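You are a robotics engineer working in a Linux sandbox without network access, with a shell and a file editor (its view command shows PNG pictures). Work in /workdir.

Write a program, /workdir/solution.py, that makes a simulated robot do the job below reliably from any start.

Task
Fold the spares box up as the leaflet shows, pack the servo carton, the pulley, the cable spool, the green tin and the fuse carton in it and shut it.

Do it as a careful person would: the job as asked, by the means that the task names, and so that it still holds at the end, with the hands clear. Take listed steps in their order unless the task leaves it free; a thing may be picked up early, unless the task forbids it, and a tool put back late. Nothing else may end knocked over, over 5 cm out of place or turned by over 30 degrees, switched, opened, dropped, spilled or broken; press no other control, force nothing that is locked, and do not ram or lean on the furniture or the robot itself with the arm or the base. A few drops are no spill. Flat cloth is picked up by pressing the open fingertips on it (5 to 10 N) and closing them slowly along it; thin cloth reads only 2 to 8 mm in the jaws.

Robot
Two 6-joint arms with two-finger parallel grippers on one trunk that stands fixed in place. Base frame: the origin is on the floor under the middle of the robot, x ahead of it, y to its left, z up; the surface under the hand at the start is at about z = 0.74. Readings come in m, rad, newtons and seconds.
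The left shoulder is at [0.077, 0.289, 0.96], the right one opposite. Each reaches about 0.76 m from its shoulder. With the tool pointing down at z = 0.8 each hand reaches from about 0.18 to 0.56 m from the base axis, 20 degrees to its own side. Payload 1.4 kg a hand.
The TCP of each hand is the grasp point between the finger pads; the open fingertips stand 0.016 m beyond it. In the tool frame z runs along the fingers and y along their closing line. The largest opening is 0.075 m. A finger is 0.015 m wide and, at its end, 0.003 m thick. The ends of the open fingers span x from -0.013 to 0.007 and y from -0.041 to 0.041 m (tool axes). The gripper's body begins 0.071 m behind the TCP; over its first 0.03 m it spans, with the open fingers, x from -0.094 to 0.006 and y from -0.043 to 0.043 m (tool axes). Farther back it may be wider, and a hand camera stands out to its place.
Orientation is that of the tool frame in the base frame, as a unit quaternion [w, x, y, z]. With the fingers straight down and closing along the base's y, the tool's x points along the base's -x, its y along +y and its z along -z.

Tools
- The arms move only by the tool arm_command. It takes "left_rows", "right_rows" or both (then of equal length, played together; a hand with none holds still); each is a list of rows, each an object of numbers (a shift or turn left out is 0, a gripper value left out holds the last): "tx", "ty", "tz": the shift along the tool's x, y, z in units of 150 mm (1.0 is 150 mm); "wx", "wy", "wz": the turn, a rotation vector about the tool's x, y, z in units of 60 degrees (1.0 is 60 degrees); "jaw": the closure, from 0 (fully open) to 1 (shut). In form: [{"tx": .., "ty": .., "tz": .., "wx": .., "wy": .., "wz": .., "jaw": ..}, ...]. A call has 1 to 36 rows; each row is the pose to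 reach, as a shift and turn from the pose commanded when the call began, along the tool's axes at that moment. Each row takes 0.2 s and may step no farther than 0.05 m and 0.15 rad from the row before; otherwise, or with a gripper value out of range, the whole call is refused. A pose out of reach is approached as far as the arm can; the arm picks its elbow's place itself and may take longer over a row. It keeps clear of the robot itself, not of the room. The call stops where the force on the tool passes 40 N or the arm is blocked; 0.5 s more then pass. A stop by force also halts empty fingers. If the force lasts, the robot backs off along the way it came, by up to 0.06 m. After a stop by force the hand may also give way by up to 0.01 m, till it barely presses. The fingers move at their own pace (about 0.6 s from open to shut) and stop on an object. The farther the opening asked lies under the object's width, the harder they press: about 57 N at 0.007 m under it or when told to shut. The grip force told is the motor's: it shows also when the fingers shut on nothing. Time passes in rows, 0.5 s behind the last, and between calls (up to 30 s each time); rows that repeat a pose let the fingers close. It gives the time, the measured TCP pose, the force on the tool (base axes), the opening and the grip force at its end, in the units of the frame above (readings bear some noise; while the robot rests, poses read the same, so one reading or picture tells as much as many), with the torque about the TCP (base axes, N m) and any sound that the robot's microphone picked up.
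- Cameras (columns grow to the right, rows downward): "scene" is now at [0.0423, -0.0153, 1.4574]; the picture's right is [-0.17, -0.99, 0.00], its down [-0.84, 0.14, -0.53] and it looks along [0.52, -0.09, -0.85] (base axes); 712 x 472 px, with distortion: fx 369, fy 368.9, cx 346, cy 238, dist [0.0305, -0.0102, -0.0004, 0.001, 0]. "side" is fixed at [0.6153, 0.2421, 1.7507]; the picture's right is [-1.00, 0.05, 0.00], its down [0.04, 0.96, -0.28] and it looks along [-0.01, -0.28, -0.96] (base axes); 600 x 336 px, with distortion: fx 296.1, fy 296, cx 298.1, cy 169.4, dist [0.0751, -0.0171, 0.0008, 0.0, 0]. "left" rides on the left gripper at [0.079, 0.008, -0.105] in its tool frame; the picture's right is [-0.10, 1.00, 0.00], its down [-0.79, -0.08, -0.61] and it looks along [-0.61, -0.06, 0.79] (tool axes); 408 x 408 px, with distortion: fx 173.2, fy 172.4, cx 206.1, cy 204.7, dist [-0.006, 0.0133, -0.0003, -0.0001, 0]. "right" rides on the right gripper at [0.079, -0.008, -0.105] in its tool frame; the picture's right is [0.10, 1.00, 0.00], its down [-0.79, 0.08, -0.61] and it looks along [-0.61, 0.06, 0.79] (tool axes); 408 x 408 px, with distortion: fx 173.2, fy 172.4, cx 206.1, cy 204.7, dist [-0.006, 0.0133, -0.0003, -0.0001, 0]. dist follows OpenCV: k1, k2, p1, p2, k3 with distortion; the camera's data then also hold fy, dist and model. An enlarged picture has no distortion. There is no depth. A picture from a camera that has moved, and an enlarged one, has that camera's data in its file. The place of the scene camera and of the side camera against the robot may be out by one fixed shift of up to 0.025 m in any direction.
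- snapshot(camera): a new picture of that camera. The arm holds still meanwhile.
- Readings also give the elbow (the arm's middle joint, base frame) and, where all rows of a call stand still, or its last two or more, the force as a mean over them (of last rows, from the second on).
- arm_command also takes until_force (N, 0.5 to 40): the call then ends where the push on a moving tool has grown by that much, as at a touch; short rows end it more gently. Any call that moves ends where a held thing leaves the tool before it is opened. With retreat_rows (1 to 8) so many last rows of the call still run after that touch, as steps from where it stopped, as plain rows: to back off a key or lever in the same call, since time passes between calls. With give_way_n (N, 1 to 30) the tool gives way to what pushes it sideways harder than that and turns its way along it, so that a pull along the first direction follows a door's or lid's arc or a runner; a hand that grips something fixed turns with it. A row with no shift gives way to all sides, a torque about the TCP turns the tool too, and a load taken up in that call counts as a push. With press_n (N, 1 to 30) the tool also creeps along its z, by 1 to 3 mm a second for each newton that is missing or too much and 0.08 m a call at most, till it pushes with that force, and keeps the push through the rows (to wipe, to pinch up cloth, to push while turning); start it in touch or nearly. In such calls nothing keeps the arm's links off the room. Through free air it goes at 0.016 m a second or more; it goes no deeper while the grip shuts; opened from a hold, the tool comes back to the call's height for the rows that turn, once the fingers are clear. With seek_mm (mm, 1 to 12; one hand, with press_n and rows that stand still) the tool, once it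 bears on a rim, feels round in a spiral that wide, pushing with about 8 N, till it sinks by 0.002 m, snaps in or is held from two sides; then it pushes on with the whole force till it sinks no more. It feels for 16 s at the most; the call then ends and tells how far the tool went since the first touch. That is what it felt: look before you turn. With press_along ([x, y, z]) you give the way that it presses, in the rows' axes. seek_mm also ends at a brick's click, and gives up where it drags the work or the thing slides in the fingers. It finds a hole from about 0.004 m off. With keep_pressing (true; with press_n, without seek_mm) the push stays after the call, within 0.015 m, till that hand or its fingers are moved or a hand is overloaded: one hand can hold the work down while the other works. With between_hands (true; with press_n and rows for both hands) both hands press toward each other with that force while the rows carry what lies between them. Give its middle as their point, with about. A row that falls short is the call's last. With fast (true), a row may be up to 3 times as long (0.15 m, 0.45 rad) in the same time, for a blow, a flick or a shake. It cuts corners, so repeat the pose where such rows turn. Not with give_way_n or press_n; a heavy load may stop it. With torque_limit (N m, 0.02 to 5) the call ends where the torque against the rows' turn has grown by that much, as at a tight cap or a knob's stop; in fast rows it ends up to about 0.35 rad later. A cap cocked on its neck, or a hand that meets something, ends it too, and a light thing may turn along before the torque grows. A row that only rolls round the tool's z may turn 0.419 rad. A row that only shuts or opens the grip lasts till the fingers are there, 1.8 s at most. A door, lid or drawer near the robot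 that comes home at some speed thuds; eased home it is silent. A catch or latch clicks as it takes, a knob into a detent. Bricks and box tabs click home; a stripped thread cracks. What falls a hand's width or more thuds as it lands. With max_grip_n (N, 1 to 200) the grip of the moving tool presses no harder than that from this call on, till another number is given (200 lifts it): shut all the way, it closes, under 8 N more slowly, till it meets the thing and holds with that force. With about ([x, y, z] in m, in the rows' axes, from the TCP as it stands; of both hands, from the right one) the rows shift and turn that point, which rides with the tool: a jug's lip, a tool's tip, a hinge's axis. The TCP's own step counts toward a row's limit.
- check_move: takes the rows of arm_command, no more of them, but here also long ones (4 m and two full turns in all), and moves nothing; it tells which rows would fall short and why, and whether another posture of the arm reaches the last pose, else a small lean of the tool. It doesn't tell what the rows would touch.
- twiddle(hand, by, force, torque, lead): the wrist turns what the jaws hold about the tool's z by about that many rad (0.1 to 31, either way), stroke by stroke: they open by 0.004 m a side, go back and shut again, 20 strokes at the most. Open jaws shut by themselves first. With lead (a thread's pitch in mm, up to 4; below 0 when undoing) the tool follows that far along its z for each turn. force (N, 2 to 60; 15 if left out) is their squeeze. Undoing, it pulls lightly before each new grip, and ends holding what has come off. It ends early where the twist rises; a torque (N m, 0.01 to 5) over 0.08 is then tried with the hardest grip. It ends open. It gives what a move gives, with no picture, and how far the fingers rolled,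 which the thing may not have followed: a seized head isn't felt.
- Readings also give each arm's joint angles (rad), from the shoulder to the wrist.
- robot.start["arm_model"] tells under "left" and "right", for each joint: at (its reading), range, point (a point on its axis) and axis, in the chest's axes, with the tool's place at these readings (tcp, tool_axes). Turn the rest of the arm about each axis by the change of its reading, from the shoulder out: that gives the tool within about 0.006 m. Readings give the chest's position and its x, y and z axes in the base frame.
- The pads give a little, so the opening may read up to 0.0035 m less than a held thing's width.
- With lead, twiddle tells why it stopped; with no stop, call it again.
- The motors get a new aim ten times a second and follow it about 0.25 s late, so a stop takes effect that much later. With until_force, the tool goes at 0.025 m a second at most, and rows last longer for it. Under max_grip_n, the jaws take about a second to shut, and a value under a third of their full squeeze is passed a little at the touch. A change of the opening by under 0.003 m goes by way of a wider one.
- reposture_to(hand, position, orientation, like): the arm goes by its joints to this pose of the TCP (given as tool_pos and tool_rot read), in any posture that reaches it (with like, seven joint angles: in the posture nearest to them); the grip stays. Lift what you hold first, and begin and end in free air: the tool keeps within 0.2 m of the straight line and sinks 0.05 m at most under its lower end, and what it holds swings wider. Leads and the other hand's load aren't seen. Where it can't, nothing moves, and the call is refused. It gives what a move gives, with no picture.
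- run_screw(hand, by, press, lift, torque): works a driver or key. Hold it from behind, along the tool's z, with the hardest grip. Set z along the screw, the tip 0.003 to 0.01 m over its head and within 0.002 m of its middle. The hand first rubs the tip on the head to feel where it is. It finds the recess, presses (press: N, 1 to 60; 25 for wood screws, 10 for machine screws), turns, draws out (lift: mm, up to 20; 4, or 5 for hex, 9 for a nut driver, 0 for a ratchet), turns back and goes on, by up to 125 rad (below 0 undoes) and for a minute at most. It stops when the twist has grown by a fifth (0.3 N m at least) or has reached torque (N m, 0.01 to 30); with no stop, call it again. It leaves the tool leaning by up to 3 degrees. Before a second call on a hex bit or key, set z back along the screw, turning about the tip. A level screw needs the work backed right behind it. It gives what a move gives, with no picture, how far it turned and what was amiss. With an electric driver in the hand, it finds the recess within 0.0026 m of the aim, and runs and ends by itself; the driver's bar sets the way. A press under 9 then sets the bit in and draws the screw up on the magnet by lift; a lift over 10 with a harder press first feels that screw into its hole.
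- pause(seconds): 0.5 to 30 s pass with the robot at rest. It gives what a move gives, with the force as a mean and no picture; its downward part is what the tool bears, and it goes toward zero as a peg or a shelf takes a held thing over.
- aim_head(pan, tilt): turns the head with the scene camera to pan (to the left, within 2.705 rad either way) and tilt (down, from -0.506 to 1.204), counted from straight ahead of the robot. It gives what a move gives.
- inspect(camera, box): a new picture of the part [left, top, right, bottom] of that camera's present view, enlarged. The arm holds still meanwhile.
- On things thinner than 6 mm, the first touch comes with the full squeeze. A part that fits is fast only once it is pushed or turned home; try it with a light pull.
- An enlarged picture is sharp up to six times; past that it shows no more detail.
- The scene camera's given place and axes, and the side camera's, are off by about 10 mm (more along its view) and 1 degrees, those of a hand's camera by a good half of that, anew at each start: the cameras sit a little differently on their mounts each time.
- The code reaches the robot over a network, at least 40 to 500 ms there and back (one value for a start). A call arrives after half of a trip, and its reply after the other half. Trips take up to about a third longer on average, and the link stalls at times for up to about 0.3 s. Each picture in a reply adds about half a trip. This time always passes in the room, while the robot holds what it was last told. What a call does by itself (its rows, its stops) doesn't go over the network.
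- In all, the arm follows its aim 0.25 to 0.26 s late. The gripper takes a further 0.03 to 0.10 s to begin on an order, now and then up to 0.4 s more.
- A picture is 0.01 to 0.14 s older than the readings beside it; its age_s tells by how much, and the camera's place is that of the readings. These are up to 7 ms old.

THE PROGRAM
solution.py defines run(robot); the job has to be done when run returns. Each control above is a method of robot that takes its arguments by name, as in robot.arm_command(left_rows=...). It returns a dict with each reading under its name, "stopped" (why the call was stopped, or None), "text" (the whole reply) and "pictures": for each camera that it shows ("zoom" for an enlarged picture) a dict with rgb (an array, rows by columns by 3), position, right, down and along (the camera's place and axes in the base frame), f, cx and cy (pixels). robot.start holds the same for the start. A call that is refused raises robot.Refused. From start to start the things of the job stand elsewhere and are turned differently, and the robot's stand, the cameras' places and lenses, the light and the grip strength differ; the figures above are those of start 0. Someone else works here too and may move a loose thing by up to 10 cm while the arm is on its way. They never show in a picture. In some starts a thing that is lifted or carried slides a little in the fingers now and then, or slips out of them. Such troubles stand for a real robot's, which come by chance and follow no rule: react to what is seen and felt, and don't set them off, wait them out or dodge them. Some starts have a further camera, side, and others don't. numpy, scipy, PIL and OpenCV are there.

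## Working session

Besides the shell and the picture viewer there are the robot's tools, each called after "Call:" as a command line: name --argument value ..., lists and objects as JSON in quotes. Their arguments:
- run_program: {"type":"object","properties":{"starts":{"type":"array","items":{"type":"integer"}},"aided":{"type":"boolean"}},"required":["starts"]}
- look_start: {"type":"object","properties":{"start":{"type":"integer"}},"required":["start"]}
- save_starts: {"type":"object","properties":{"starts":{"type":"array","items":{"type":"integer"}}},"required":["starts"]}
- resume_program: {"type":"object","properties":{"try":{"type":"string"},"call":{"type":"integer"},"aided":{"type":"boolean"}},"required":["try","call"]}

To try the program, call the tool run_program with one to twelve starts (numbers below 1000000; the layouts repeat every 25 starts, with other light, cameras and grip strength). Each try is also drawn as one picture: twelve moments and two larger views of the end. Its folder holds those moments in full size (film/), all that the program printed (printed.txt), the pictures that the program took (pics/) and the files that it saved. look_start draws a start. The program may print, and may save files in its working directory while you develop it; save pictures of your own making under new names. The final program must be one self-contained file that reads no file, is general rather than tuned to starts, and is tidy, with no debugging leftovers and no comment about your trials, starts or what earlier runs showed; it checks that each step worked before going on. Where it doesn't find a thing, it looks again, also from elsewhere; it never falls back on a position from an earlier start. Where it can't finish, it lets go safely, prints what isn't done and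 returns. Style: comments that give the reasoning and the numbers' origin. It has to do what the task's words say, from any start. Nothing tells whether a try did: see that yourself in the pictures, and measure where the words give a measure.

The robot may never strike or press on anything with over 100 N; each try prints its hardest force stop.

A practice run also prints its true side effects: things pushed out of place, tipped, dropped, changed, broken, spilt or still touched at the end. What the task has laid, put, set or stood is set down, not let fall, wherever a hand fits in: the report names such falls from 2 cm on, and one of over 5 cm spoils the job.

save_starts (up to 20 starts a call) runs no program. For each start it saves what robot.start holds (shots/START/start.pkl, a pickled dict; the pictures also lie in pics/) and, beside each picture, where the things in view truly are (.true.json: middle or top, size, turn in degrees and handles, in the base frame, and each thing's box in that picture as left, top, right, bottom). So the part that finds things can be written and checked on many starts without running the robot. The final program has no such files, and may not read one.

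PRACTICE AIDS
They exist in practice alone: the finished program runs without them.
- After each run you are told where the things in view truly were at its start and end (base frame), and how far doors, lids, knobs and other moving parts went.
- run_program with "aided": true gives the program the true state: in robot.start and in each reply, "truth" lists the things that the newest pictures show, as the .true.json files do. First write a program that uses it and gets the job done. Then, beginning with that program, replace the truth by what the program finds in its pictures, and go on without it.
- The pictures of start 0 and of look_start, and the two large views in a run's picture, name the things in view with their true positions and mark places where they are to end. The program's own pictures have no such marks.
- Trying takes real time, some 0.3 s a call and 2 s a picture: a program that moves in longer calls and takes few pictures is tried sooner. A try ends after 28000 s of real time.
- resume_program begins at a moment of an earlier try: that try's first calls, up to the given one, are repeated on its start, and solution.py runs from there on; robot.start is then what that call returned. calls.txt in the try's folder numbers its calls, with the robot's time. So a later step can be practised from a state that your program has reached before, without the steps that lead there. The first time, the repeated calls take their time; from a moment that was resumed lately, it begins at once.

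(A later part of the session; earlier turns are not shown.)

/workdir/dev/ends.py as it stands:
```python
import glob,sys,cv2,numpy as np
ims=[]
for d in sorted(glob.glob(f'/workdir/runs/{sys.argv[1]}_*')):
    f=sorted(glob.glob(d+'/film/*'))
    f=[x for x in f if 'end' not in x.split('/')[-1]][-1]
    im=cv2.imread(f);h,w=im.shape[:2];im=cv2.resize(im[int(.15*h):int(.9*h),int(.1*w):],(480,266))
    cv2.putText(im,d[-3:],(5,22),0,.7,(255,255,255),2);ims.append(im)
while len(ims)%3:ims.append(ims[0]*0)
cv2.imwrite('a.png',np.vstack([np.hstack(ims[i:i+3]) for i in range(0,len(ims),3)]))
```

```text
truly, parts that move: spares box wall top turns from 90 (shut) to 0 (open) degrees: -0 at the start, -0 to 98 on the way, 87.5 at the end; spares box inner wall turns from 90 (shut) to 0 (open) degrees: 0 at the start, -1 to 109.7 on the way, 91.6 at the end; spares box front wall turns from 90 (shut) to 0 (open) degrees: -0 at the start, -0.5 to 93 on the way, 89.3 at the end; spares box left front ear turns from 90 (shut) to 0 (open) degrees: -0 at the start, -5.9 to 141.2 on the way, 89.6 at the end; spares box left side turns from 90 (shut) to 0 (open) degrees: 0 at the start, 0 to 137.3 on the way, 89.7 at the end; spares box right front ear turns from 90 (shut) to 0 (open) degrees: -0 at the start, -0.2 to 138.3 on the way, 89.6 at the end; spares box right side turns from 90 (shut) to 0 (open) degrees: 0 at the start, 0 to 134.1 on the way, 89.7 at the end; spares box back wall turns from 90 (shut) to 0 (open) degrees: -0 at the start, -0.6 to 90.6 on the way, 87.4 at the end
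The box is folded, packed and shut.
```

```bash
cd /workdir/dev; python3 ends.py 082; cp a.png b.png; ls ../runs/082_start305/pics | grep png | tail -62 | tr '\n' ' '; sed -n 1,215p p8_pack.py | grep -v '^\s*log(\|^\s*T(self' | sed -n 1,150p
```

```text
507_left.png 508_zoom.png 510_zoom.png 513_right.png 522_right.png 536_left.png 537_zoom.png 539_zoom.png 547_left.png 557_zoom.png 567_left.png 574_zoom.png 583_left.png 592_zoom.png 599_left.png 607_zoom.png 622_scene.png 624_left.png 625_left.png 628_left.png 629_zoom.png 631_zoom.png 636_scene.png 638_left.png 639_left.png 642_left.png 643_zoom.png 645_zoom.png 650_scene.png 652_left.png 653_left.png 656_left.png 657_zoom.png 659_zoom.png 664_scene.png 666_left.png 667_left.png 670_left.png 671_zoom.png 673_zoom.png 678_scene.png 680_left.png 681_left.png 684_left.png 685_zoom.png 687_zoom.png 692_scene.png 694_left.png 695_left.png 698_left.png 699_zoom.png 701_zoom.png 706_scene.png 708_left.png 709_left.png 712_left.png 713_zoom.png 716_right.png 723_right.png 726_zoom.png 732_left.png 744_left.png 
    # ------------------------------------------------------------ packing

    def spy(self, hand, names, near, reach):
        """Looks for things in the hand camera's free view; returns those that it finds."""
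        camera, picture = self.rig[hand].camera, self.rig.zoom(hand, FREE_VIEW)
        found = {}
        for name in names:
            T, score = find_thing(picture, camera, name, near, reach)
            expected = name in self.things and np.linalg.norm((T - self.things[name])[:3, 3]) < 12
            if score > (FAINT if expected else CLEAR):
                # On the bare table it stands lower than the plane that it was matched on.
                top = TABLE_Z + THINGS[name].size[2]
                T[:2, 3] += (T - camera)[:2, 3] * (TRAY_FLOOR - self.floor_under(T)) / (camera[2, 3] - top)
                found[name] = T
        return found, picture

    def in_box(self, T):
        return bool((np.abs(apply(inverse(self.box), T[:3, 3])[:2]) < (HALF_W, HALF_D)).all())

    def floor_under(self, T):
        on_tray = self.tray is not None and loaded_tray(self.tray).distance(T[:3, 3]) < 0
        return TRAY_FLOOR if on_tray else CARD if self.in_box(T) else 0.0

    def find_things(self):
        """Finds the tray and all that isn't packed yet: on the tray, where it was last, and then all around."""
        missing = [name for name in THINGS if name not in self.packed]
        tray = on_table(550, 100, 0) if self.tray is None else self.tray
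        spots = [tray[:3, 3],
                 *(self.things[name][:3, 3] for name in missing if name in self.things and not self.floor_under(self.things[name])),
                 *apply(tray, [[0, 90, 0], [0, -90, 0]]), self.box[:3, 3], (tray + self.box)[:3, 3] / 2,
                 *(tray[:3, 3] + 190 * direction for direction in COMPASS[::2]),
                 *(self.box[:3, 3] + 190 * direction for direction in COMPASS[::2])]
        for k, spot in enumerate(spots):
            try:
                hand = self.view(apply(inverse(self.box), spot), 260 if k else 340)
            except Failed:
                continue
            if not k:
                self.measure_tray(hand, tray)
            found = self.spy(hand, missing, spot, 250)[0]
            self.things.update(found)
            missing = [name for name in missing if name not in found]
            if not missing:
                return
        raise Failed(f'the {missing[0]} cannot be found')

    def measure_tray(self, hand, near):
        tray = find_tray(self.rig.picture(hand), self.rig[hand].camera, near, self.room.support > 10)
        if tray is not None:
            self.tray = tray
            self.room = self.room.having([loaded_tray(tray)])
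        return tray is not None

    def surroundings(self, but=None):
        """What the fingers have to miss near a thing: the other things, the tray's rim and the box's walls."""
        prisms = [THINGS[name].prism(self.box @ self.packed[name] if name in self.packed else T)
                  for name, T in self.things.items() if name != but]
        for k, sign in itertools.product((0, 1), (1, -1)) if self.tray is not None and but else ():
            prisms.append(Prism(self.tray @ pose(sign * np.eye(3)[k] * (TRAY[k] / 2 - 3)), np.where(np.arange(2) == k, 6, TRAY), TRAY_RIM))
        return prisms + [wall.within(self.box) for wall in WALLS]

    def box_seen_from(self, T):
        return cKDTree(apply(inverse(T) @ self.box, box_points(self.angles).data))

    def picks(self, name, shift=None):
        """The best way for each hand and kind of grasp, as (hand, kind) -> (score, way); or after a shift of the tray."""
        T = self.things[name]
        if shift is None:
            ways = Ways(grasps(name, self.floor_under(T), T, self.surroundings(name)), self.box_seen_from(T))
        else:
            ways, T = Ways(grasps(name), box_points({})), pose(shift * (self.floor_under(T) == TRAY_FLOOR)) @ T
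        ways.shuffle(self.failures.get(name, 0))
        found = {}
        for hand, arm in self.rig.arms.items():
            for way, cost, margin in zip(ways.ways, ways.cost, ways.margins(arm.model, self.room.having([]), T[None])[0]):
                if margin >= TIGHT and margin - cost > found.get((hand, way.kind), [-np.inf])[0]:
                    found[hand, way.kind] = margin - cost, way
        return found

    def packing(self, name, shift=None):
        """The Step for setting a thing down in the box, from a grasp that is nearly as easy as the best."""
        picks, kinds = self.picks(name, shift), {}
        enough = min(10, max((score for score, _ in picks.values()), default=0) - 3)
        for (hand, kind), (score, _) in picks.items():
            if score >= enough:
                kinds.setdefault(kind, []).append(hand)
        return Step(Ways(drops(name, kinds, self.packed), box_points(self.angles)), self.angles)

    def tray_grip(self, goal, walls):
        things = [THINGS[name].prism(inverse(self.tray) @ T) for name, T in self.things.items() if name not in self.packed]
        return choose(self.rig, self.room.having([]), self.tray, Ways(rim_grips(inverse(self.tray) @ goal, things), walls))

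    def get_ready(self):
        """Finds the things, slides the box to where they can all go in, and draws the tray nearer if some are out of reach."""
        self.find_things()
        # The hand's measure of the tray's place is the better one, unless the tray has been shifted since the start.
        if self.home is None or (not self.drawn and self.tray_at_home()):
            self.home = self.tray
        for name, T in self.things.items():
            # What has fallen into the box is left there if the fingers cannot get at it.
            if name not in self.packed and self.in_box(T) and not self.picks(name):
                self.packed[name] = inverse(self.box) @ T
                self.done.add(name)
        loose = {name: T for name, T in self.things.items() if name not in self.packed}
        if not loose or (self.packed and all(self.packing(name).choose(self.rig, self.room, self.box) for name in loose)):
            return
        slides = Slides(self.rig, self.room, self.box, self.angles, slide_grips(self.angles, (0, -30, 30), (0,)))
        lid, tried, best = plan_step('lid', self.angles), [], None
        for shift in [np.zeros(3)] if self.tray is None else pulls(self.rig, self.room, self.tray, loose):
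            if any(np.linalg.norm(shift - before) < 55 for before in tried):
                continue
            # Even the raised lid has to keep off the tray and its track, and off that of the hand on its rim.
            reserved = [Prism(pose(shift * part) @ self.tray, TRAY, 200) for part in (0, 0.5, 1) if self.tray is not None]
            if shift.any():
                grip = self.tray_grip(pose(shift) @ self.tray, box_points({}))
                if grip is None:
                    continue
                reserved.append(Sweep([self.tray @ key.T for key in grip.way.keys], 30))
            room = self.room.having(reserved=self.room.reserved + reserved)
            path, scores = best_place(self.rig, room, slides, [self.packing(name, shift) for name in loose], [lid], 0.004)
            tried.append(shift)
            if scores.min() > (best[0] + 2 if best else -np.inf):
                best = scores.min(), shift, path, room
            if len(tried) == 5 or (best and best[0] > 10):
                break
        if best is None:
            raise Failed('the things and the box cannot be brought within reach of one hand')
        _, shift, path, room = best
        self.slide(path)
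        self.room = room
        if shift.any():
            self.draw_tray(pose(shift) @ self.tray)
            self.find_things()

    def draw_tray(self, goal):
        rig, choice = self.rig, self.tray_grip(goal, self.box_seen_from(self.tray))
        if choice is None:
            raise Failed('no hand can get at the tray')
        hand, keys = choice.hand, [key.within(self.tray) for key in choice.way.keys]
        self.park(other(hand))
        self.go(hand, keys[0])
        rig.move(hand, keys[1].raised(22), hold=1)
        rig.settle(hand)
        rig.move(hand, keys[1].raised(0), keys[1], step=6, hold=1)
        rig.grip(hand, 0, 6, max_grip_n=200)
        if not 1 < rig[hand].width < 12:
            raise Failed("the fingers missed the tray's rim")
        start, self.drawn = rig[hand].at, True
        stopped = rig.move(hand, *[key.with_jaw(0) for key in keys[2:4]], step=12, hold=1)
```

View /workdir/dev/b.png

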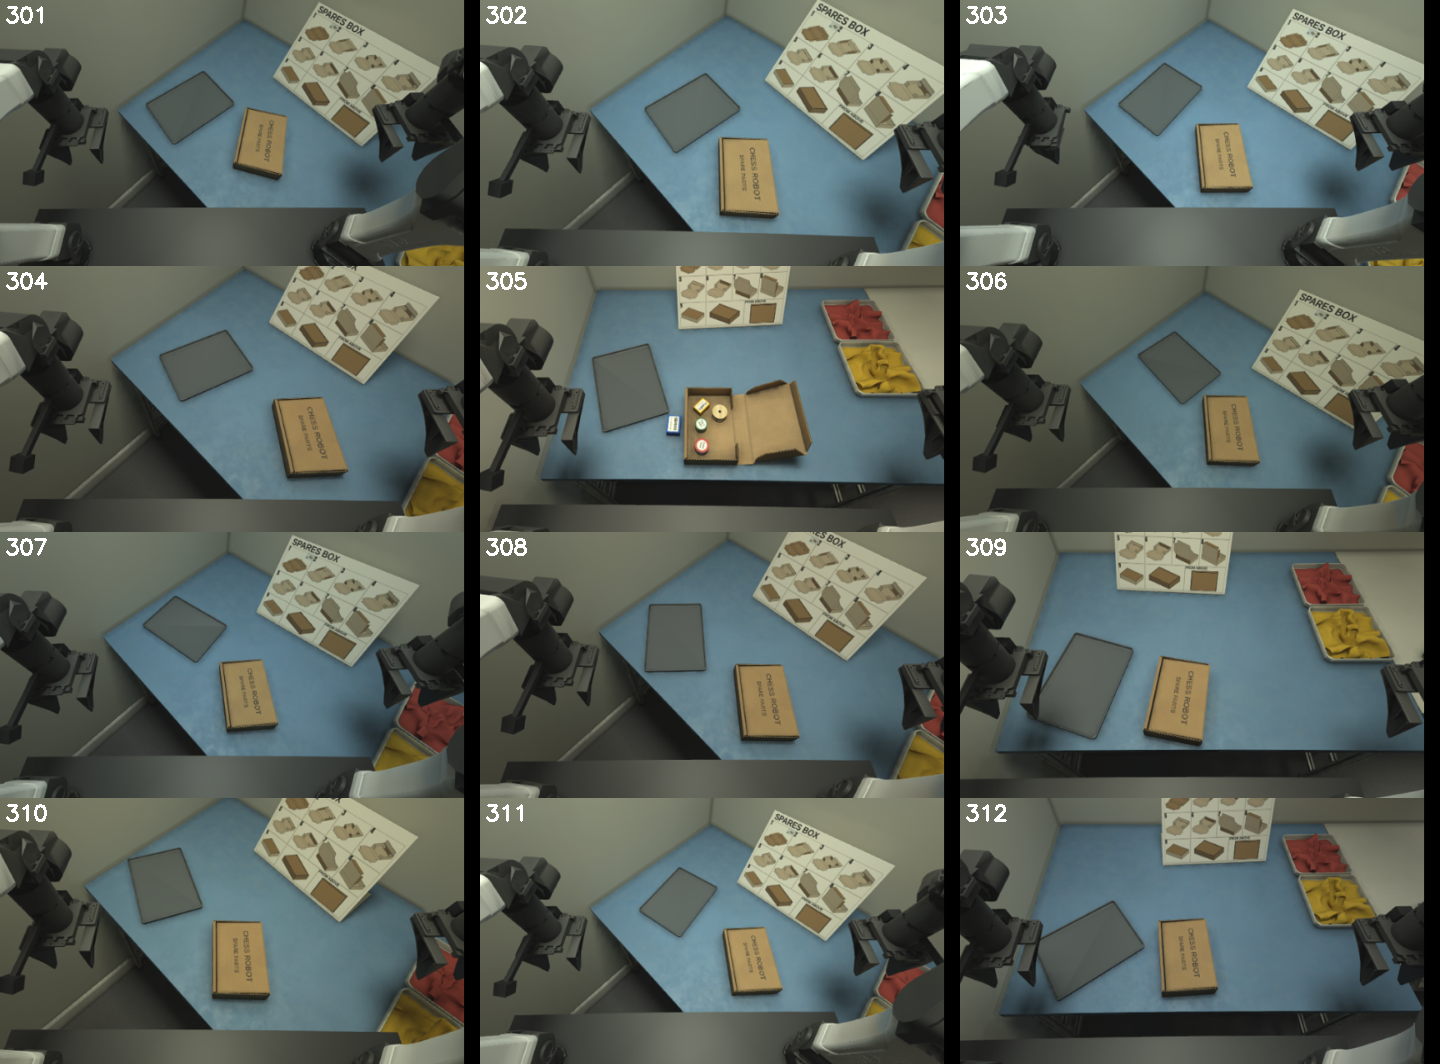

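```bash
cd /workdir/dev; python3 - <<'E'
import cv2,numpy as np
d='/workdir/runs/082_start305/pics/'
ims=[cv2.imread(d+n+'.png') for n in('607_zoom','629_zoom','631_zoom','645_zoom')]
cv2.imwrite('a.png',np.hstack([cv2.resize(i,(int(i.shape[1]*260/i.shape[0]),260)) for i in ims]))
E
cat ../runs/082_start305/pics/631_zoom.json | tr -d ' \n' | cut -c1-400; echo; grep -n "def pack(" -A62 ../solution.py | cut -d- -f2-; grep -n "^def find_thing" -B8 -A50 ../solution.py | cut -d- -f2-
```

```text
{"position":[0.4055,0.1935,0.8598],"right":[0.9991,-0.0392,-0.0203],"down":[0.0076,-0.3019,0.9533],"along":[-0.0434,-0.9525,-0.3014],"f":260.6,"cx":204.0,"cy":304.2,"age_s":0.046}

3023:    def pack(self, name, choice):
        rig, hand, arm, way, thing = self.rig, choice.hand, self.rig[choice.hand], choice.way, THINGS[name]
        key, width = self.pick(name, hand, way.kind), way.kind[1]
        arm.load = apply(inverse(key.T) @ self.things[name], thing.corners(self.floor_under(self.things[name])))
        try:
            rig.move(hand, key.raised(OVER if self.in_box(key.T) else LIFT).with_jaw(0), step=12, hold=1)
            # If it stops short twice in a free place, it has slid down between the pads, which cover 21 mm of it.
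            for early in (11, 21, 21):
                planned = self.box
                if arm.width < width - 8:
                    break
                self.go(hand, way.keys[0].within(planned).with_jaw(0))
                self.refresh(hand)
                if self.strayed(planned) > 25:
                    continue
                if self.set_down(hand, way.keys[1].within(self.box), width, early):
                    self.packed[name] = way.place
                    return
                rig.move(hand, way.keys[0].within(self.box).with_jaw(0), step=12, hold=1)
            raise Failed(f'the {name} could not be set down in the box')
        except Failed:
            if not self.holds_still(hand):
                self.things[name] = on_table(*arm.at[:2, 3], 0)
                raise Failed(f'the {name} slipped out of the fingers') from None
            self.go(hand, key.raised(OVER).with_jaw(0))
            self.set_down(hand, key, arm.width + 1.5, 21)
            raise


def run(robot):
    job = Job(Rig(robot))
    try:
        job.look_round()
        job.work()
        print('The box is folded, packed and shut.')
    # Whatever has gone wrong, the hands have to let go and get clear.
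    except Exception as failure:
        left = [CHORES.get(name, name) for group in job.pending() for name in group]
        print(f'Giving up: {failure!r}. Not done:', ', '.join(left))
    job.withdraw()
    along = np.linspace(-0.75, 0.75, count // 4)
    return np.array([(a, s)[::way] for s in (1, -1) for way in (1, -1) for a in along]) * size / 2


# Bare card and the other things score 0.35 at most. Glare lowers a thing's own score, so less will do where it is expected.
CLEAR, FAINT = 0.55, 0.42


2005:def find_thing(picture, camera, name, near, reach):
    """The pose of a thing that stands upright within reach of a place, with a score up to 1.

    The picture is redrawn on the plane of the thing's top, in logarithms of the colours. Their
    differences across the label's edge are the same in shade and light and under any colour cast.
    """
    thing, pad = THINGS[name], 36
    span = np.arange(-reach - pad, reach + pad + 1.0)
    xy = near[:2] + np.stack(np.meshgrid(span, span, indexing='ij'), -1)
    top = TABLE_Z + TRAY_FLOOR + thing.size[2]
    colour = cv2.GaussianBlur(from_above(picture, camera, np.log(picture.rgb.astype('f4') + 8), xy, top), (0, 0), 0.7)
    along, across = (colour @ np.float32([cos(hue), cos(hue - 120), cos(hue - 240)]) for hue in (thing.hue, thing.hue + 90))

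    def at(image, offset):
        i, j = np.round(offset).astype(int) + pad
        return image[i:i + 2 * reach + 1, j:j + 2 * reach + 1]

    if thing.label.any():
        rim = (thing.size[:2] - thing.label).min() / 2
        yaws = [0] if thing.round else np.arange(0, 180, 5)
        pairs = np.stack([loop(thing.label + rim, thing.round), loop(thing.label - 4, thing.round)], 1)
        white = colour.min(-1)

        def contrast(a, b):
            tinted = at(along, a) - at(along, b) - np.abs(at(across, a) - at(across, b))
            return np.tanh(np.minimum(2.5 * tinted / thing.depth, 4 * (at(white, b) - at(white, a))))

        scores = []
        for yaw in yaws:
            # The weakest side counts extra, or any white corner on the blue table would pass for the blue carton.
            sides = [sum(contrast(*pair) for pair in side) / len(side) for side in np.split(pairs @ rot(UP, yaw)[:2, :2].T, 4)]
            scores.append(0.6 * np.mean(sides, axis=0) + 0.4 * np.min(sides, axis=0))
        scores = np.array(scores)
    else:
        # The pulley has no label and is coloured much like the card; its dark 8 mm bore gives it away.
        yaws, light = [0], colour.mean(-1)
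        edge = np.mean([np.tanh(np.linalg.norm(at(colour, p * 21.5) - at(colour, p * 26.5), axis=-1) / 0.25) for p in loop(2, True)],
                       axis=0)
        face = np.min([at(light, p) for r in (16, 26) for p in loop(r, True, 8)], axis=0)
        bore = np.tanh((face - np.max([at(light, p) for p in loop(3, True, 4)], axis=0)) / 0.2)
        warm = np.tanh(np.min([at(along, p) for p in loop(30, True, 8)], axis=0) * 2.5 / thing.depth)
        scores = (np.minimum(bore, warm) * edge)[None]
    k, i, j = np.unravel_index(scores.argmax(), scores.shape)
    # The peak is flat, so its middle is taken.
    ks, di, dj = np.nonzero(scores > scores.max() - 0.04)
    close = np.hypot(di - i, dj - j) < 6
    yaw = yaws[k] + np.mean(wrap(2 * (np.array(yaws)[ks[close]] - yaws[k]))) / 2
    return on_table(*(near[:2] - reach + [di[close].mean(), dj[close].mean()]), yaw), float(scores.max())


# The fingers' outer faces over their first 56 mm, and the walls that they have to pass.
```

View /workdir/dev/a.png

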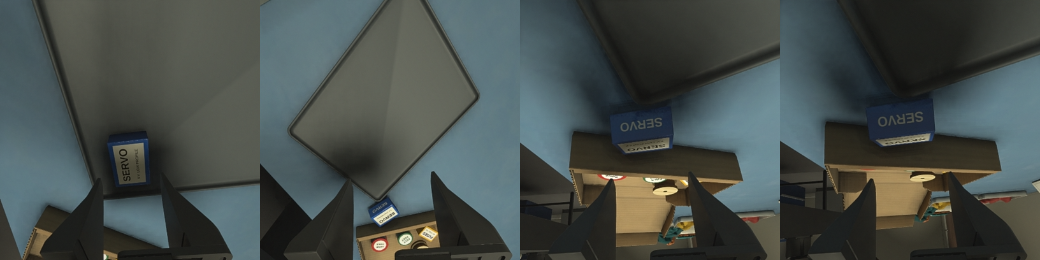

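```bash
cd /workdir/dev; grep -n "def pick(" -A40 p8_pack.py | cut -d- -f2-; grep -n "^def grasps" -A30 p6_things.py | cut -d- -f2-; grep -n "def shuffle" -A7 p5_plan.py | cut -d- -f2-; grep -n "^LENS" p*.py
```

```text
204:    def pick(self, name, hand, kind):
        """Comes over a thing, follows it if it has been moved, and lifts it. Returns the grasp's key in the base frame."""
        rig, arm = self.rig, self.rig[hand]
        self.park(other(hand))
        for _ in range(4):
            before = self.things[name]
            way = self.picks(name).get((hand, kind), [0, None])[1]
            if way is None:
                raise Failed(f'the {name} is out of reach')
            self.go(hand, way.keys[0].within(before))
            seen = self.spy(hand, [name], before[:3, 3], 130)[0].get(name)
            if seen is None:
                raise Failed(f'the {name} is not where it was')
            turn = wrap(2 * (yaw_of(seen) - yaw_of(before))) / 2
            self.things[name] = on_table(*seen[:2, 3], yaw_of(before) + turn)
            if np.linalg.norm((seen - before)[:2, 3]) < 14 and abs(turn) < 10:
                break
        else:
            raise Failed(f'the {name} does not stay put')
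        key = way.keys[1].within(self.things[name])
        rig.move(hand, key.raised(32), hold=1)
        rig.settle(hand)
        rig.move(hand, key, step=10, hold=1)
        if arm.lag > 12:
            raise Failed(f'the fingers met something beside the {name}')
        rig.settle(hand)
        T(self, hand, 'at ' + name)
        # The heaviest thing needs about 2 N; 25 N is ample and doesn't crush a carton.
        rig.grip(hand, 0, 6, max_grip_n=25)
        T(self, hand, 'gripped')
        if abs(arm.width + 1.5 - kind[1]) > 5:
            raise Failed(f'the fingers missed the {name}')
        return key

    def set_down(self, hand, key, width, early):
        """Lowers the held thing to a key and 3 mm on, so that it stands before the fingers open.

        Tells whether it was let go, which it isn't if it meets something more than 'early' mm too soon.
        """
        rig, arm = self.rig, self.rig[hand]
        rig.move(hand, key.raised(46).with_jaw(0), hold=1)
112:def grasps(name, floor=TRAY_FLOOR, T=np.eye(4), prisms=()):
    """Ways to pick up a thing that stands at T. Their kind, the pitch and the width gripped, has to be kept till it is set down."""
    thing = THINGS[name]
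    for turn, pitch in itertools.product(range(0, 360, 20 if thing.round else 90), (0, 15, -15, 25, -25, 34, 42)):
        G, width = grasp(turn, pitch, floor), thing.size[int(turn % 180 == 0)]
        room, jaw = max((min(finger_room(T @ G, jaw, prisms), 10) - (75 - jaw) / 8, jaw) for jaw in (75, width + 14))
        if room > 0:
            key = Key(G, jaw)
            yield Way([key.raised(60), key], 0.005 * pitch ** 2 + 10 - room + 2 * (width > thing.size[1]), kind=(pitch, width))


def drops(name, kinds, packed):
    """Ways to set a thing down in the box; kinds maps each kind of grasp to the hands that can pick it up so.

    It goes to its own place, unless another thing has come to lie there.
    """
    thing = THINGS[name]
    there = WALLS + [THINGS[n].prism(T) for n, T in packed.items()]
    to_come = [t.prism(pose([*t.cell, 0], rot(UP, 90))) for n, t in THINGS.items() if n != name and n not in packed]
    outline_ = at_height(loop(thing.size[:2] + 4 * (not thing.round), thing.round), 10)
    for cells in ([thing.cell], list(itertools.product(range(-75, 76, 25), (-30, 3, 36)))):
        ways = []
        for cell, turn, ((pitch, width), hands) in itertools.product(cells, range(0, 360, 15), kinds.items()):
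            T = pose([*cell, 0], rot(UP, turn + 90 * (width > thing.size[1])))
            key, edge = Key(pose([*cell, 0]) @ grasp(turn, pitch, CARD), width + 10), apply(T, outline_)
            room = min(finger_room(key.T, key.jaw, there), *(prism.distance(edge).min() for prism in there))
            if room > 2:
                spare = min((prism.distance(edge).min() for prism in to_come), default=AMPLE)
                cost = 0.003 * pitch ** 2 + 1.5 * max(0, 8 - room) + 0.5 * np.clip(8 - spare, 0, 12)
                ways.append(Way([key.raised(OVER), key], cost, hands, kind=(pitch, width), place=T))
        if ways:
143:    def shuffle(self, failures):
        """Upsets the order of the ways after a failure, so that the same one isn't tried over and over."""
        self.cost = self.cost + np.random.default_rng(failures).uniform(0, 3 * failures, len(self.cost))

    def only(self, which):
        some = copy.copy(self)
        some.ways, some.clear = [self.ways[i] for i in which], {hand: clear[which] for hand, clear in self.clear.items()}
        some.T, some.jaw, some.load, some.cost = self.T[which], self.jaw[which], self.load[which], self.cost[which]
p4_cal.py:6:LENS = np.array([77.0, 0, -121])
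```

```bash
cd /workdir; cmp solution.py dev/old/solution_081.py && echo same; wc -l solution.py; cat dev/p8_pack.py
```

```text
same
3062 solution.py

    # ------------------------------------------------------------ packing

    def spy(self, hand, names, near, reach):
        """Looks for things in the hand camera's free view; returns those that it finds."""
        camera, picture = self.rig[hand].camera, self.rig.zoom(hand, FREE_VIEW)
        found = {}
        for name in names:
            T, score = find_thing(picture, camera, name, near, reach)
            log('   spy', name, ints([*T[:2, 3], yaw_of(T)]), round(score, 2))
            expected = name in self.things and np.linalg.norm((T - self.things[name])[:3, 3]) < 12
            if score > (FAINT if expected else CLEAR):
                # On the bare table it stands lower than the plane that it was matched on.
                top = TABLE_Z + THINGS[name].size[2]
                T[:2, 3] += (T - camera)[:2, 3] * (TRAY_FLOOR - self.floor_under(T)) / (camera[2, 3] - top)
                found[name] = T
        return found, picture

    def in_box(self, T):
        return bool((np.abs(apply(inverse(self.box), T[:3, 3])[:2]) < (HALF_W, HALF_D)).all())

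    def floor_under(self, T):
        on_tray = self.tray is not None and loaded_tray(self.tray).distance(T[:3, 3]) < 0
        return TRAY_FLOOR if on_tray else CARD if self.in_box(T) else 0.0

    def find_things(self):
        """Finds the tray and all that isn't packed yet: on the tray, where it was last, and then all around."""
        missing = [name for name in THINGS if name not in self.packed]
        tray = on_table(550, 100, 0) if self.tray is None else self.tray
        spots = [tray[:3, 3],
                 *(self.things[name][:3, 3] for name in missing if name in self.things and not self.floor_under(self.things[name])),
                 *apply(tray, [[0, 90, 0], [0, -90, 0]]), self.box[:3, 3], (tray + self.box)[:3, 3] / 2,
                 *(tray[:3, 3] + 190 * direction for direction in COMPASS[::2]),
                 *(self.box[:3, 3] + 190 * direction for direction in COMPASS[::2])]
        for k, spot in enumerate(spots):
            try:
                hand = self.view(apply(inverse(self.box), spot), 260 if k else 340)
            except Failed:
                continue
            if not k:
                self.measure_tray(hand, tray)
            found = self.spy(hand, missing, spot, 250)[0]
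            self.things.update(found)
            missing = [name for name in missing if name not in found]
            if not missing:
                return
        raise Failed(f'the {missing[0]} cannot be found')

    def measure_tray(self, hand, near):
        tray = find_tray(self.rig.picture(hand), self.rig[hand].camera, near, self.room.support > 10)
        log('   tray', tray is not None and ints([*tray[:2, 3], yaw_of(tray)]))
        if tray is not None:
            self.tray = tray
            self.room = self.room.having([loaded_tray(tray)])
        return tray is not None

    def surroundings(self, but=None):
        """What the fingers have to miss near a thing: the other things, the tray's rim and the box's walls."""
        prisms = [THINGS[name].prism(self.box @ self.packed[name] if name in self.packed else T)
                  for name, T in self.things.items() if name != but]
        for k, sign in itertools.product((0, 1), (1, -1)) if self.tray is not None and but else ():
            prisms.append(Prism(self.tray @ pose(sign * np.eye(3)[k] * (TRAY[k] / 2 - 3)), np.where(np.arange(2) == k, 6, TRAY), TRAY_RIM))
        return prisms + [wall.within(self.box) for wall in WALLS]

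    def box_seen_from(self, T):
        return cKDTree(apply(inverse(T) @ self.box, box_points(self.angles).data))

    def picks(self, name, shift=None):
        """The best way for each hand and kind of grasp, as (hand, kind) -> (score, way); or after a shift of the tray."""
        T = self.things[name]
        if shift is None:
            ways = Ways(grasps(name, self.floor_under(T), T, self.surroundings(name)), self.box_seen_from(T))
        else:
            ways, T = Ways(grasps(name), box_points({})), pose(shift * (self.floor_under(T) == TRAY_FLOOR)) @ T
        ways.shuffle(self.failures.get(name, 0))
        found = {}
        for hand, arm in self.rig.arms.items():
            for way, cost, margin in zip(ways.ways, ways.cost, ways.margins(arm.model, self.room.having([]), T[None])[0]):
                if margin >= TIGHT and margin - cost > found.get((hand, way.kind), [-np.inf])[0]:
                    found[hand, way.kind] = margin - cost, way
        return found

    def packing(self, name, shift=None):
        """The Step for setting a thing down in the box, from a grasp that is nearly as easy as the best."""
        picks, kinds = self.picks(name, shift), {}
        enough = min(10, max((score for score, _ in picks.values()), default=0) - 3)
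        for (hand, kind), (score, _) in picks.items():
            if score >= enough:
                kinds.setdefault(kind, []).append(hand)
        return Step(Ways(drops(name, kinds, self.packed), box_points(self.angles)), self.angles)

    def tray_grip(self, goal, walls):
        things = [THINGS[name].prism(inverse(self.tray) @ T) for name, T in self.things.items() if name not in self.packed]
        return choose(self.rig, self.room.having([]), self.tray, Ways(rim_grips(inverse(self.tray) @ goal, things), walls))

    def get_ready(self):
        """Finds the things, slides the box to where they can all go in, and draws the tray nearer if some are out of reach."""
        self.find_things()
        # The hand's measure of the tray's place is the better one, unless the tray has been shifted since the start.
        if self.home is None or (not self.drawn and self.tray_at_home()):
            self.home = self.tray
        for name, T in self.things.items():
            # What has fallen into the box is left there if the fingers cannot get at it.
            if name not in self.packed and self.in_box(T) and not self.picks(name):
                self.packed[name] = inverse(self.box) @ T
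                self.done.add(name)
        loose = {name: T for name, T in self.things.items() if name not in self.packed}
        if not loose or (self.packed and all(self.packing(name).choose(self.rig, self.room, self.box) for name in loose)):
            return
        slides = Slides(self.rig, self.room, self.box, self.angles, slide_grips(self.angles, (0, -30, 30), (0,)))
        lid, tried, best = plan_step('lid', self.angles), [], None
        for shift in [np.zeros(3)] if self.tray is None else pulls(self.rig, self.room, self.tray, loose):
            if any(np.linalg.norm(shift - before) < 55 for before in tried):
                continue
            # Even the raised lid has to keep off the tray and its track, and off that of the hand on its rim.
            reserved = [Prism(pose(shift * part) @ self.tray, TRAY, 200) for part in (0, 0.5, 1) if self.tray is not None]
            if shift.any():
                grip = self.tray_grip(pose(shift) @ self.tray, box_points({}))
                if grip is None:
                    continue
                reserved.append(Sweep([self.tray @ key.T for key in grip.way.keys], 30))
            room = self.room.having(reserved=self.room.reserved + reserved)
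            path, scores = best_place(self.rig, room, slides, [self.packing(name, shift) for name in loose], [lid], 0.004)
            log('pull', ints(shift), ints(scores))
            tried.append(shift)
            if scores.min() > (best[0] + 2 if best else -np.inf):
                best = scores.min(), shift, path, room
            if len(tried) == 5 or (best and best[0] > 10):
                break
        if best is None:
            raise Failed('the things and the box cannot be brought within reach of one hand')
        _, shift, path, room = best
        self.slide(path)
        self.room = room
        if shift.any():
            self.draw_tray(pose(shift) @ self.tray)
            self.find_things()

    def draw_tray(self, goal):
        rig, choice = self.rig, self.tray_grip(goal, self.box_seen_from(self.tray))
        if choice is None:
            raise Failed('no hand can get at the tray')
        hand, keys = choice.hand, [key.within(self.tray) for key in choice.way.keys]
        log('== draw', hand, round(choice.score), ints((goal - self.tray)[:2, 3]), round(wrap(yaw_of(goal) - yaw_of(self.tray))))
        self.park(other(hand))
        self.go(hand, keys[0])
        rig.move(hand, keys[1].raised(22), hold=1)
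        rig.settle(hand)
        rig.move(hand, keys[1].raised(0), keys[1], step=6, hold=1)
        rig.grip(hand, 0, 6, max_grip_n=200)
        T(self, hand, 'rim')
        if not 1 < rig[hand].width < 12:
            raise Failed("the fingers missed the tray's rim")
        start, self.drawn = rig[hand].at, True
        stopped = rig.move(hand, *[key.with_jaw(0) for key in keys[2:4]], step=12, hold=1)
        if not stopped:
            rig.settle(hand, within=4)
        T(self, hand, 'drawn')
        turn = rot(UP, yaw_of(rig[hand].at @ inverse(start)))
        moved = pose((rig[hand].at[:3, 3] - turn @ start[:3, 3]) * [1, 1, 0], turn)
        self.things.update({name: moved @ T_ for name, T_ in self.things.items() if self.floor_under(T_) == TRAY_FLOOR})
        self.tray = moved @ self.tray
        self.room = self.room.having([loaded_tray(self.tray)])
        rig[hand].trim = np.zeros(6)
        rig.move(hand, Key(rig[hand].at))
        self.let_go(hand, 30, 45)
        if stopped:
            raise Failed('the tray would not slide')

    def count_things(self):
        """Looks into the box. What isn't where it was put has to be looked for and packed again."""
        missing = list(THINGS)
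        # Glare can wash out a glossy top, so each further look is from another slant.
        for slant, distance in ((0, 260), (25, 230), (-25, 230), (0, 190)):
            hand = self.view([0, 0, 0], distance, [rot(EY, slant) @ -UP])
            self.refresh(hand)
            camera, picture = self.rig[hand].camera, self.rig.zoom(hand, FREE_VIEW)
            missing = [name for name in missing if find_thing(picture, camera, name, (self.box @ self.packed[name])[:3, 3], 22)[1] < FAINT]
            log('count', distance, missing)
            if not missing:
                return
        self.packed = {name: T for name, T in self.packed.items() if name not in missing}
        self.done -= {'things', *missing}
        raise Failed(f'the {missing[0]} is not in the box')

    def tray_at_home(self):
        """The task allows 50 mm and 30 degrees; the rest is left for errors of measuring."""
        return np.linalg.norm((self.home - self.tray)[:3, 3]) < 22 and abs(wrap(yaw_of(self.home) - yaw_of(self.tray))) < 12

    def put_back_tray(self):
        """Looks at the tray, and draws it back to where it stood at the start if it isn't there."""
        for _ in range(4) if self.home is not None else ():
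            spot = apply(inverse(self.box), self.tray[:3, 3])
            for slant, distance in ((0, 340), (25, 380), (-25, 380)):
                if self.measure_tray(self.view(spot, distance, [rot(EY, slant) @ -UP]), self.tray):
                    break
            if self.tray_at_home():
                break
            self.draw_tray(self.home)
        if self.home is not None and not self.tray_at_home():
            raise Failed('the tray is not back in its place')
        self.drawn, self.room = False, self.room.having(reserved=[])

    def pick(self, name, hand, kind):
        """Comes over a thing, follows it if it has been moved, and lifts it. Returns the grasp's key in the base frame."""
        rig, arm = self.rig, self.rig[hand]
        self.park(other(hand))
        for _ in range(4):
            before = self.things[name]
            way = self.picks(name).get((hand, kind), [0, None])[1]
            if way is None:
                raise Failed(f'the {name} is out of reach')
            self.go(hand, way.keys[0].within(before))
            seen = self.spy(hand, [name], before[:3, 3], 130)[0].get(name)
            if seen is None:
                raise Failed(f'the {name} is not where it was')
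            turn = wrap(2 * (yaw_of(seen) - yaw_of(before))) / 2
            self.things[name] = on_table(*seen[:2, 3], yaw_of(before) + turn)
            if np.linalg.norm((seen - before)[:2, 3]) < 14 and abs(turn) < 10:
                break
        else:
            raise Failed(f'the {name} does not stay put')
        key = way.keys[1].within(self.things[name])
        rig.move(hand, key.raised(32), hold=1)
        rig.settle(hand)
        rig.move(hand, key, step=10, hold=1)
        if arm.lag > 12:
            raise Failed(f'the fingers met something beside the {name}')
        rig.settle(hand)
        T(self, hand, 'at ' + name)
        # The heaviest thing needs about 2 N; 25 N is ample and doesn't crush a carton.
        rig.grip(hand, 0, 6, max_grip_n=25)
        T(self, hand, 'gripped')
        if abs(arm.width + 1.5 - kind[1]) > 5:
            raise Failed(f'the fingers missed the {name}')
        return key

    def set_down(self, hand, key, width, early):
        """Lowers the held thing to a key and 3 mm on, so that it stands before the fingers open.

        Tells whether it was let go, which it isn't if it meets something more than 'early' mm too soon.
        """
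        rig, arm = self.rig, self.rig[hand]
        rig.move(hand, key.raised(46).with_jaw(0), hold=1)
        rig.settle(hand)
        rig.move(hand, key.raised(-3).with_jaw(0), step=8, hold=1)
        T(self, hand, 'down')
        if abs(arm.width + 1.5 - width) > 6 or arm.at[2, 3] > key.T[2, 3] + early:
            return False
        arm.load = None
        rig.grip(hand, key.jaw, 3, max_grip_n=200)
        rig.move(hand, key, key.raised(OVER), step=12, hold=1)
        return True

    def holds_still(self, hand):
        """Tells whether a thing is still between the fingers; the narrowest is 32 mm wide."""
        self.rig.grip(hand, 0, 4)
        if self.rig[hand].width < 18:
            self.rig[hand].load = None
        return self.rig[hand].load is not None

    def put_aside(self, hand):
        """Lowers a thing that cannot be taken anywhere else straight down, till it stands on something."""
        arm = self.rig[hand]
        if self.holds_still(hand):
            drop = apply(arm.at, arm.load)[:, 2].min() - TABLE_Z
            self.rig.move(hand, Key(pose(-drop * UP) @ arm.at, 0), step=6, hold=1, until_force=8)
            arm.load = None
            self.rig.move(hand, *[Key(arm.at, min(75.0, arm.width + 14))] * 3, max_grip_n=200)

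    def pack(self, name, choice):
        rig, hand, arm, way, thing = self.rig, choice.hand, self.rig[choice.hand], choice.way, THINGS[name]
        key, width = self.pick(name, hand, way.kind), way.kind[1]
        arm.load = apply(inverse(key.T) @ self.things[name], thing.corners(self.floor_under(self.things[name])))
        try:
            rig.move(hand, key.raised(OVER if self.in_box(key.T) else LIFT).with_jaw(0), step=12, hold=1)
            T(self, hand, 'lifted')
            # If it stops short twice in a free place, it has slid down between the pads, which cover 21 mm of it.
            for early in (11, 21, 21):
                planned = self.box
                if arm.width < width - 8:
                    break
                self.go(hand, way.keys[0].within(planned).with_jaw(0))
                self.refresh(hand)
                if self.strayed(planned) > 25:
                    continue
                if self.set_down(hand, way.keys[1].within(self.box), width, early):
                    self.packed[name] = way.place
                    T(self, hand, 'packed ' + where(self, name))
                    return
                rig.move(hand, way.keys[0].within(self.box).with_jaw(0), step=12, hold=1)
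            raise Failed(f'the {name} could not be set down in the box')
        except Failed:
            if not self.holds_still(hand):
                self.things[name] = on_table(*arm.at[:2, 3], 0)
                raise Failed(f'the {name} slipped out of the fingers') from None
            self.go(hand, key.raised(OVER).with_jaw(0))
            self.set_down(hand, key, arm.width + 1.5, 21)
            raise
```

```bash
cd /workdir/dev; cat tidy.py; cat ed.py; grep -n "PATIENCE" p*.py; ls; ls ../tries 2>/dev/null | tail -30; ls ..
```

```text
import ast,re
s=open('head.txt').read()+''.join(open(f+'.py').read() for f in 'p1_geom p2_box p3_rig p4_room p5_plan p4_cal p6_fold p6_lid p6_things p7_job p8_pack p9_run'.split())
drop=set()
for n in ast.walk(ast.parse(s)):
    if isinstance(n,ast.Expr) and isinstance(n.value,ast.Call) and getattr(n.value.func,'id','') in('log','T','tab','lidlog','keep','watch','peek'):
        drop|=set(range(n.lineno-1,n.end_lineno))
L=[l for i,l in enumerate(s.split('\n')) if i not in drop and not re.search(r'MISS|DEBUG|TEST|hands\.j =',l)]
s='\n'.join(L)
s=re.sub(r'\n{2,}(# -{20,})',r'\n\n\n\1',s)
open('../solution.py','w').write(s)
ast.parse(s)
for w in('log(','VARIANT','CALLS','ints(','TEST','truth'):
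    for l in L:
        if re.search(r'(?<![\w.])'+re.escape(w),l): print('LEFT',w,l)
print(len(L),'lines; longest',max(map(len,L)),sum(len(l)>140 for l in L))
def sub(f,a,b,n=1):
    s=open(f).read();assert a in s,(f,a);open(f,'w').write(s.replace(a,b) if n==0 else s.replace(a,b,n))
def between(f,a,b,new):
    """replace from the start of a up to (not including) b"""
    s=open(f).read();i=s.index(a);j=s.index(b,i) if b else len(s);open(f,'w').write(s[:i]+new+s[j:])
p7_job.py:8:PATIENCE = 7
p7_job.py:356:                if self.failures[self.move] > PATIENCE:
a.png
b.png
base.py
cal1.py
cal2.py
cal3.py
cal4.pkl
cal4.py
cal5.py
counter.txt
d0.py
dbg.py
e1.py
e2.py
e3.py
e4.py
e5.py
e6.py
e7.py
e8.py
ed.py
ends.py
exp1.py
exp2.py
geo.py
head.txt
kin.py
lg.sh
lib.py
lib_old.py
m0.png
m1.png
m18.png
m9.png
mk.sh
mm.py
mont.py
o1
o2
old
p1_geom.py
p2_box.py
p3_rig.py
p4_cal.py
p4_room.py
p5_plan.py
p6_fold.py
p6_lid.py
p6_things.py
p7_job.py
p8_pack.py
p9_run.py
pc.py
rect.png
rect.py
s3.py
s5.py
sim2.py
sim4.py
sm.sh
summ.py
t1.py
t10.py
t11.py
t12.py
t13.py
t14.py
t15.py
t16.py
t17.py
t18.py
t19.py
t2.py
t20.py
t21.py
t22.py
t23.py
t24.py
t25.py
t26.py
t27.py
t28.py
t29.py
t3.py
t30.py
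t31.py
t32.py
t33.py
t34.py
t35.py
t36.py
t37.py
t4.py
t5.py
t6.py
t7.py
t8.py
t9.py
t_ik.py
tidy.py
top.py
unused.py
vis0.py
__pycache__
dev
pics
runs
shots
solution.py
start0
```

```bash
cd /workdir/dev; sed -n 1,140p p7_job.py
```

```text
# ---------------------------------------------------------------- the job

# A step that scores this much is done where the box stands.
EASY = 14.0
# How often one move may fail before the job is given up.
PATIENCE = 7
# The moves in the leaflet's order; those of one group may go in any order.
FOLDS = (SIDES, EARS, ['top'], ['front'], ['back'], TUCKS)
PACKING = (['things'], THINGS, ['count'], ['tray'], ['lid'])
# The wings have to go in by themselves, which takes a rest of 86 degrees; the flap is to stay springy.
TUCKED = {'left wing': 86, 'right wing': 86, 'flap': 47}
# What the moves are called that aren't named after a panel or a thing.
CHORES = {'floor': 'standing the box level', 'things': 'finding the things',
          'count': 'counting the things', 'tray': 'putting the tray back'}


class Job:
    def __init__(self, rig):
        self.rig, self.angles = rig, {}
        self.box = self.room = self.scene = None
        self.done, self.failures, self.move, self.rolled = set(), {}, None, False
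        # Where the things were last seen, and where those that are packed stand in the box.
        self.things, self.packed = {}, {}
        # The tray's pose now and at the start, and whether it has been drawn from there.
        self.tray, self.home, self.drawn = None, None, False

    # ------------------------------------------------------------ looking

    def look_round(self):
        """Finds the blank, calibrates the arms and the scene camera on it, and maps the room."""
        rig, starts = self.rig, {hand: [Key(arm.at, 75)] for hand, arm in self.rig.arms.items()}
        for pan, tilt in ((0.0, 1.0), (-0.15, 0.92), (0.15, 1.05), (0.0, 0.85)):
            rig.take(rig.robot.aim_head(pan=pan, tilt=tilt))
            # The arms hide parts of the table, so it is seen with them in two places.
            pictures = [rig.picture('scene')]
            rig.play({hand: [Key(parked(hand), 75)] for hand in SIDE}, step=40, hold=1)
            for _ in range(2):
                try:
                    return self.survey(pictures)
                except Failed as failure:
                    why = failure
                    log('FAILED', why)
                    self.park()
            rig.play(starts, step=40, hold=1)
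        raise why

    def survey(self, pictures):
        rig, camera = self.rig, pictures[0].told
        pictures.append(rig.picture('scene'))
        pictures[0].cast = pictures[-1].cast
        before = find_blank(pictures[-1], camera)
        if before is None:
            raise Failed('the blank is not in view')
        box = camera @ inverse(before.camera)
        box = on_table(*box[:2, 3], yaw_of(box))
        # Till the camera is calibrated, things may stand 35 mm from where they seem to.
        self.room = Room(pictures, camera, box, doubt=35)
        self.box = calibrate(rig, self.room, box, pictures)
        pictures.append(rig.picture('scene'))
        after = fit_box(pictures[-1], before.camera, spread(25, 1.5), widest=5)
        corners = [pictures[-1].flat(apply(inverse(fit.camera), RIM[::100])) for fit in (before, after)]
        if after.share < 0.7 or np.abs(corners[0] - corners[1]).max() > 2.5:
            raise Failed('the blank was moved meanwhile')
        self.scene = self.box @ after.camera
        self.room = Room(pictures, self.scene, self.box)
        self.tray = self.home = self.room.tray

    def fit(self, hand, doubt, guesses=({},)):
        """Lays the model over what a hand camera sees, from the best of these guesses at the creases in doubt."""
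        camera, picture = self.rig[hand].camera, self.rig.picture(hand)
        doubt = {**{k: 6.0 for k, a in self.angles.items() if a and a != 90}, **doubt}
        # The things' colours would be taken for those of card and table.
        for name, T in self.packed.items():
            picture.hide(apply(inverse(camera) @ self.box @ T, THINGS[name].corners(CARD)))
        if self.rig[hand].load is not None:
            picture.hide(apply(inverse(camera) @ self.rig[hand].at, self.rig[hand].load))

        def best_fit(box):
            guess = inverse(box) @ camera
            cov = level_play(guess, 8, 3) + spread(1.0, 0.4)
            return max((fit_box(picture, guess, cov, {**self.angles, **more}, doubt, widest=14) for more in guesses),
                       key=lambda fit: fit.count)

        fit = best_fit(self.box)
        if fit.share < 0.75:
            box = search_box(picture, camera, {**self.angles, **guesses[0]}, self.box)
            fit = max(fit, fit if box is None else best_fit(box), key=lambda fit: fit.count)
        log('   fit', hand, fit.count, round(fit.share, 2), *[f"{''.join(w[0] for w in k.split())}{fit.angles[k]:.0f}({fit.doubt[k]:.0f})" for k in doubt if fit.doubt[k] < 0.8 * doubt[k]])
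        return fit

    def refresh(self, hand, doubt=None, guesses=({},)):
        """Measures the box's place, and the creases in doubt, from the hand camera as it stands."""
        arm, key, fit = self.rig[hand], self.rig[hand].key, self.fit(hand, doubt or {}, guesses)
        # From close by, little of the outline may stand out against the table; from higher up there is more.
        if not fit.good:
            self.rise(hand, arm.at[2, 3] - TABLE_Z + 90)
            fit = self.fit(hand, doubt or {}, guesses)
            if not fit.good:
                raise Failed('the box does not look as it should')
        # Keep the spot under the fingers exact when the pose is laid flat on the table.
        seen = arm.camera @ inverse(fit.camera)
        spot = apply(inverse(seen), [*arm.at[:2, 3], TABLE_Z])
        self.box = on_table(*(arm.at[:3, 3] - rot(UP, yaw_of(seen)) @ spot)[:2], yaw_of(seen))
        log('   box', self.box[:2, 3], round(yaw_of(self.box), 1))
        if arm.key is not key:
            self.rig.move(hand, key, hold=1)
        return fit

    def view(self, spot, distance, sights=(-UP,)):
        """Brings a hand camera to look at a spot (in the box frame); returns that hand."""
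        ways = Ways(viewpoints(np.asarray(spot, float), distance, np.array(sights)), box_points(self.angles, also=self.shapes()))
        choice = choose(self.rig, self.room, self.box, ways)
        if choice is None:
            raise Failed('no hand can get a view there')
        self.park(other(choice.hand))
        self.go(choice.hand, choice.way.keys[0].within(self.box))
        return choice.hand

    def shapes(self):
        """The shapes that the box may spring or fall into at this stage, its last known one first."""
        if 'lid' in self.angles:
            shapes = [{'back': back, 'lid': lid} for back, lid in ((33, 0), (50, 25), (53, 50), (70, 70), (85, 85), (88, 92))]
        elif 'back' in self.angles:
            bends = ((33, 0), (42, 0), (0, 33), (15, 18)) + ((0, 15), (0, 0)) * ('back' not in self.done)
            shapes = [{'floor': floor, 'back': back} for floor, back in bends]
        elif 'top' in self.angles and 'front' not in self.done:
            bends = ((0, 25, 0), (15, 28, 0), (38, 28, 0)) + ((52, 45, 8), (52, 52, 45), (52, 48, 63), (89, 76, 104)) * self.rolled
            shapes = [dict(zip(('front', 'top', 'inner'), bend)) for bend in bends]
        else:
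            shapes = []
        return [{**self.angles, **shape} for shape in [{}, *shapes]]

    def relocate(self):
        """Finds the box with the scene camera, and measures it anew from above."""
        picture = self.rig.picture('scene')
        for near in (self.box, None):
            found = []
            for shape in self.shapes():
```

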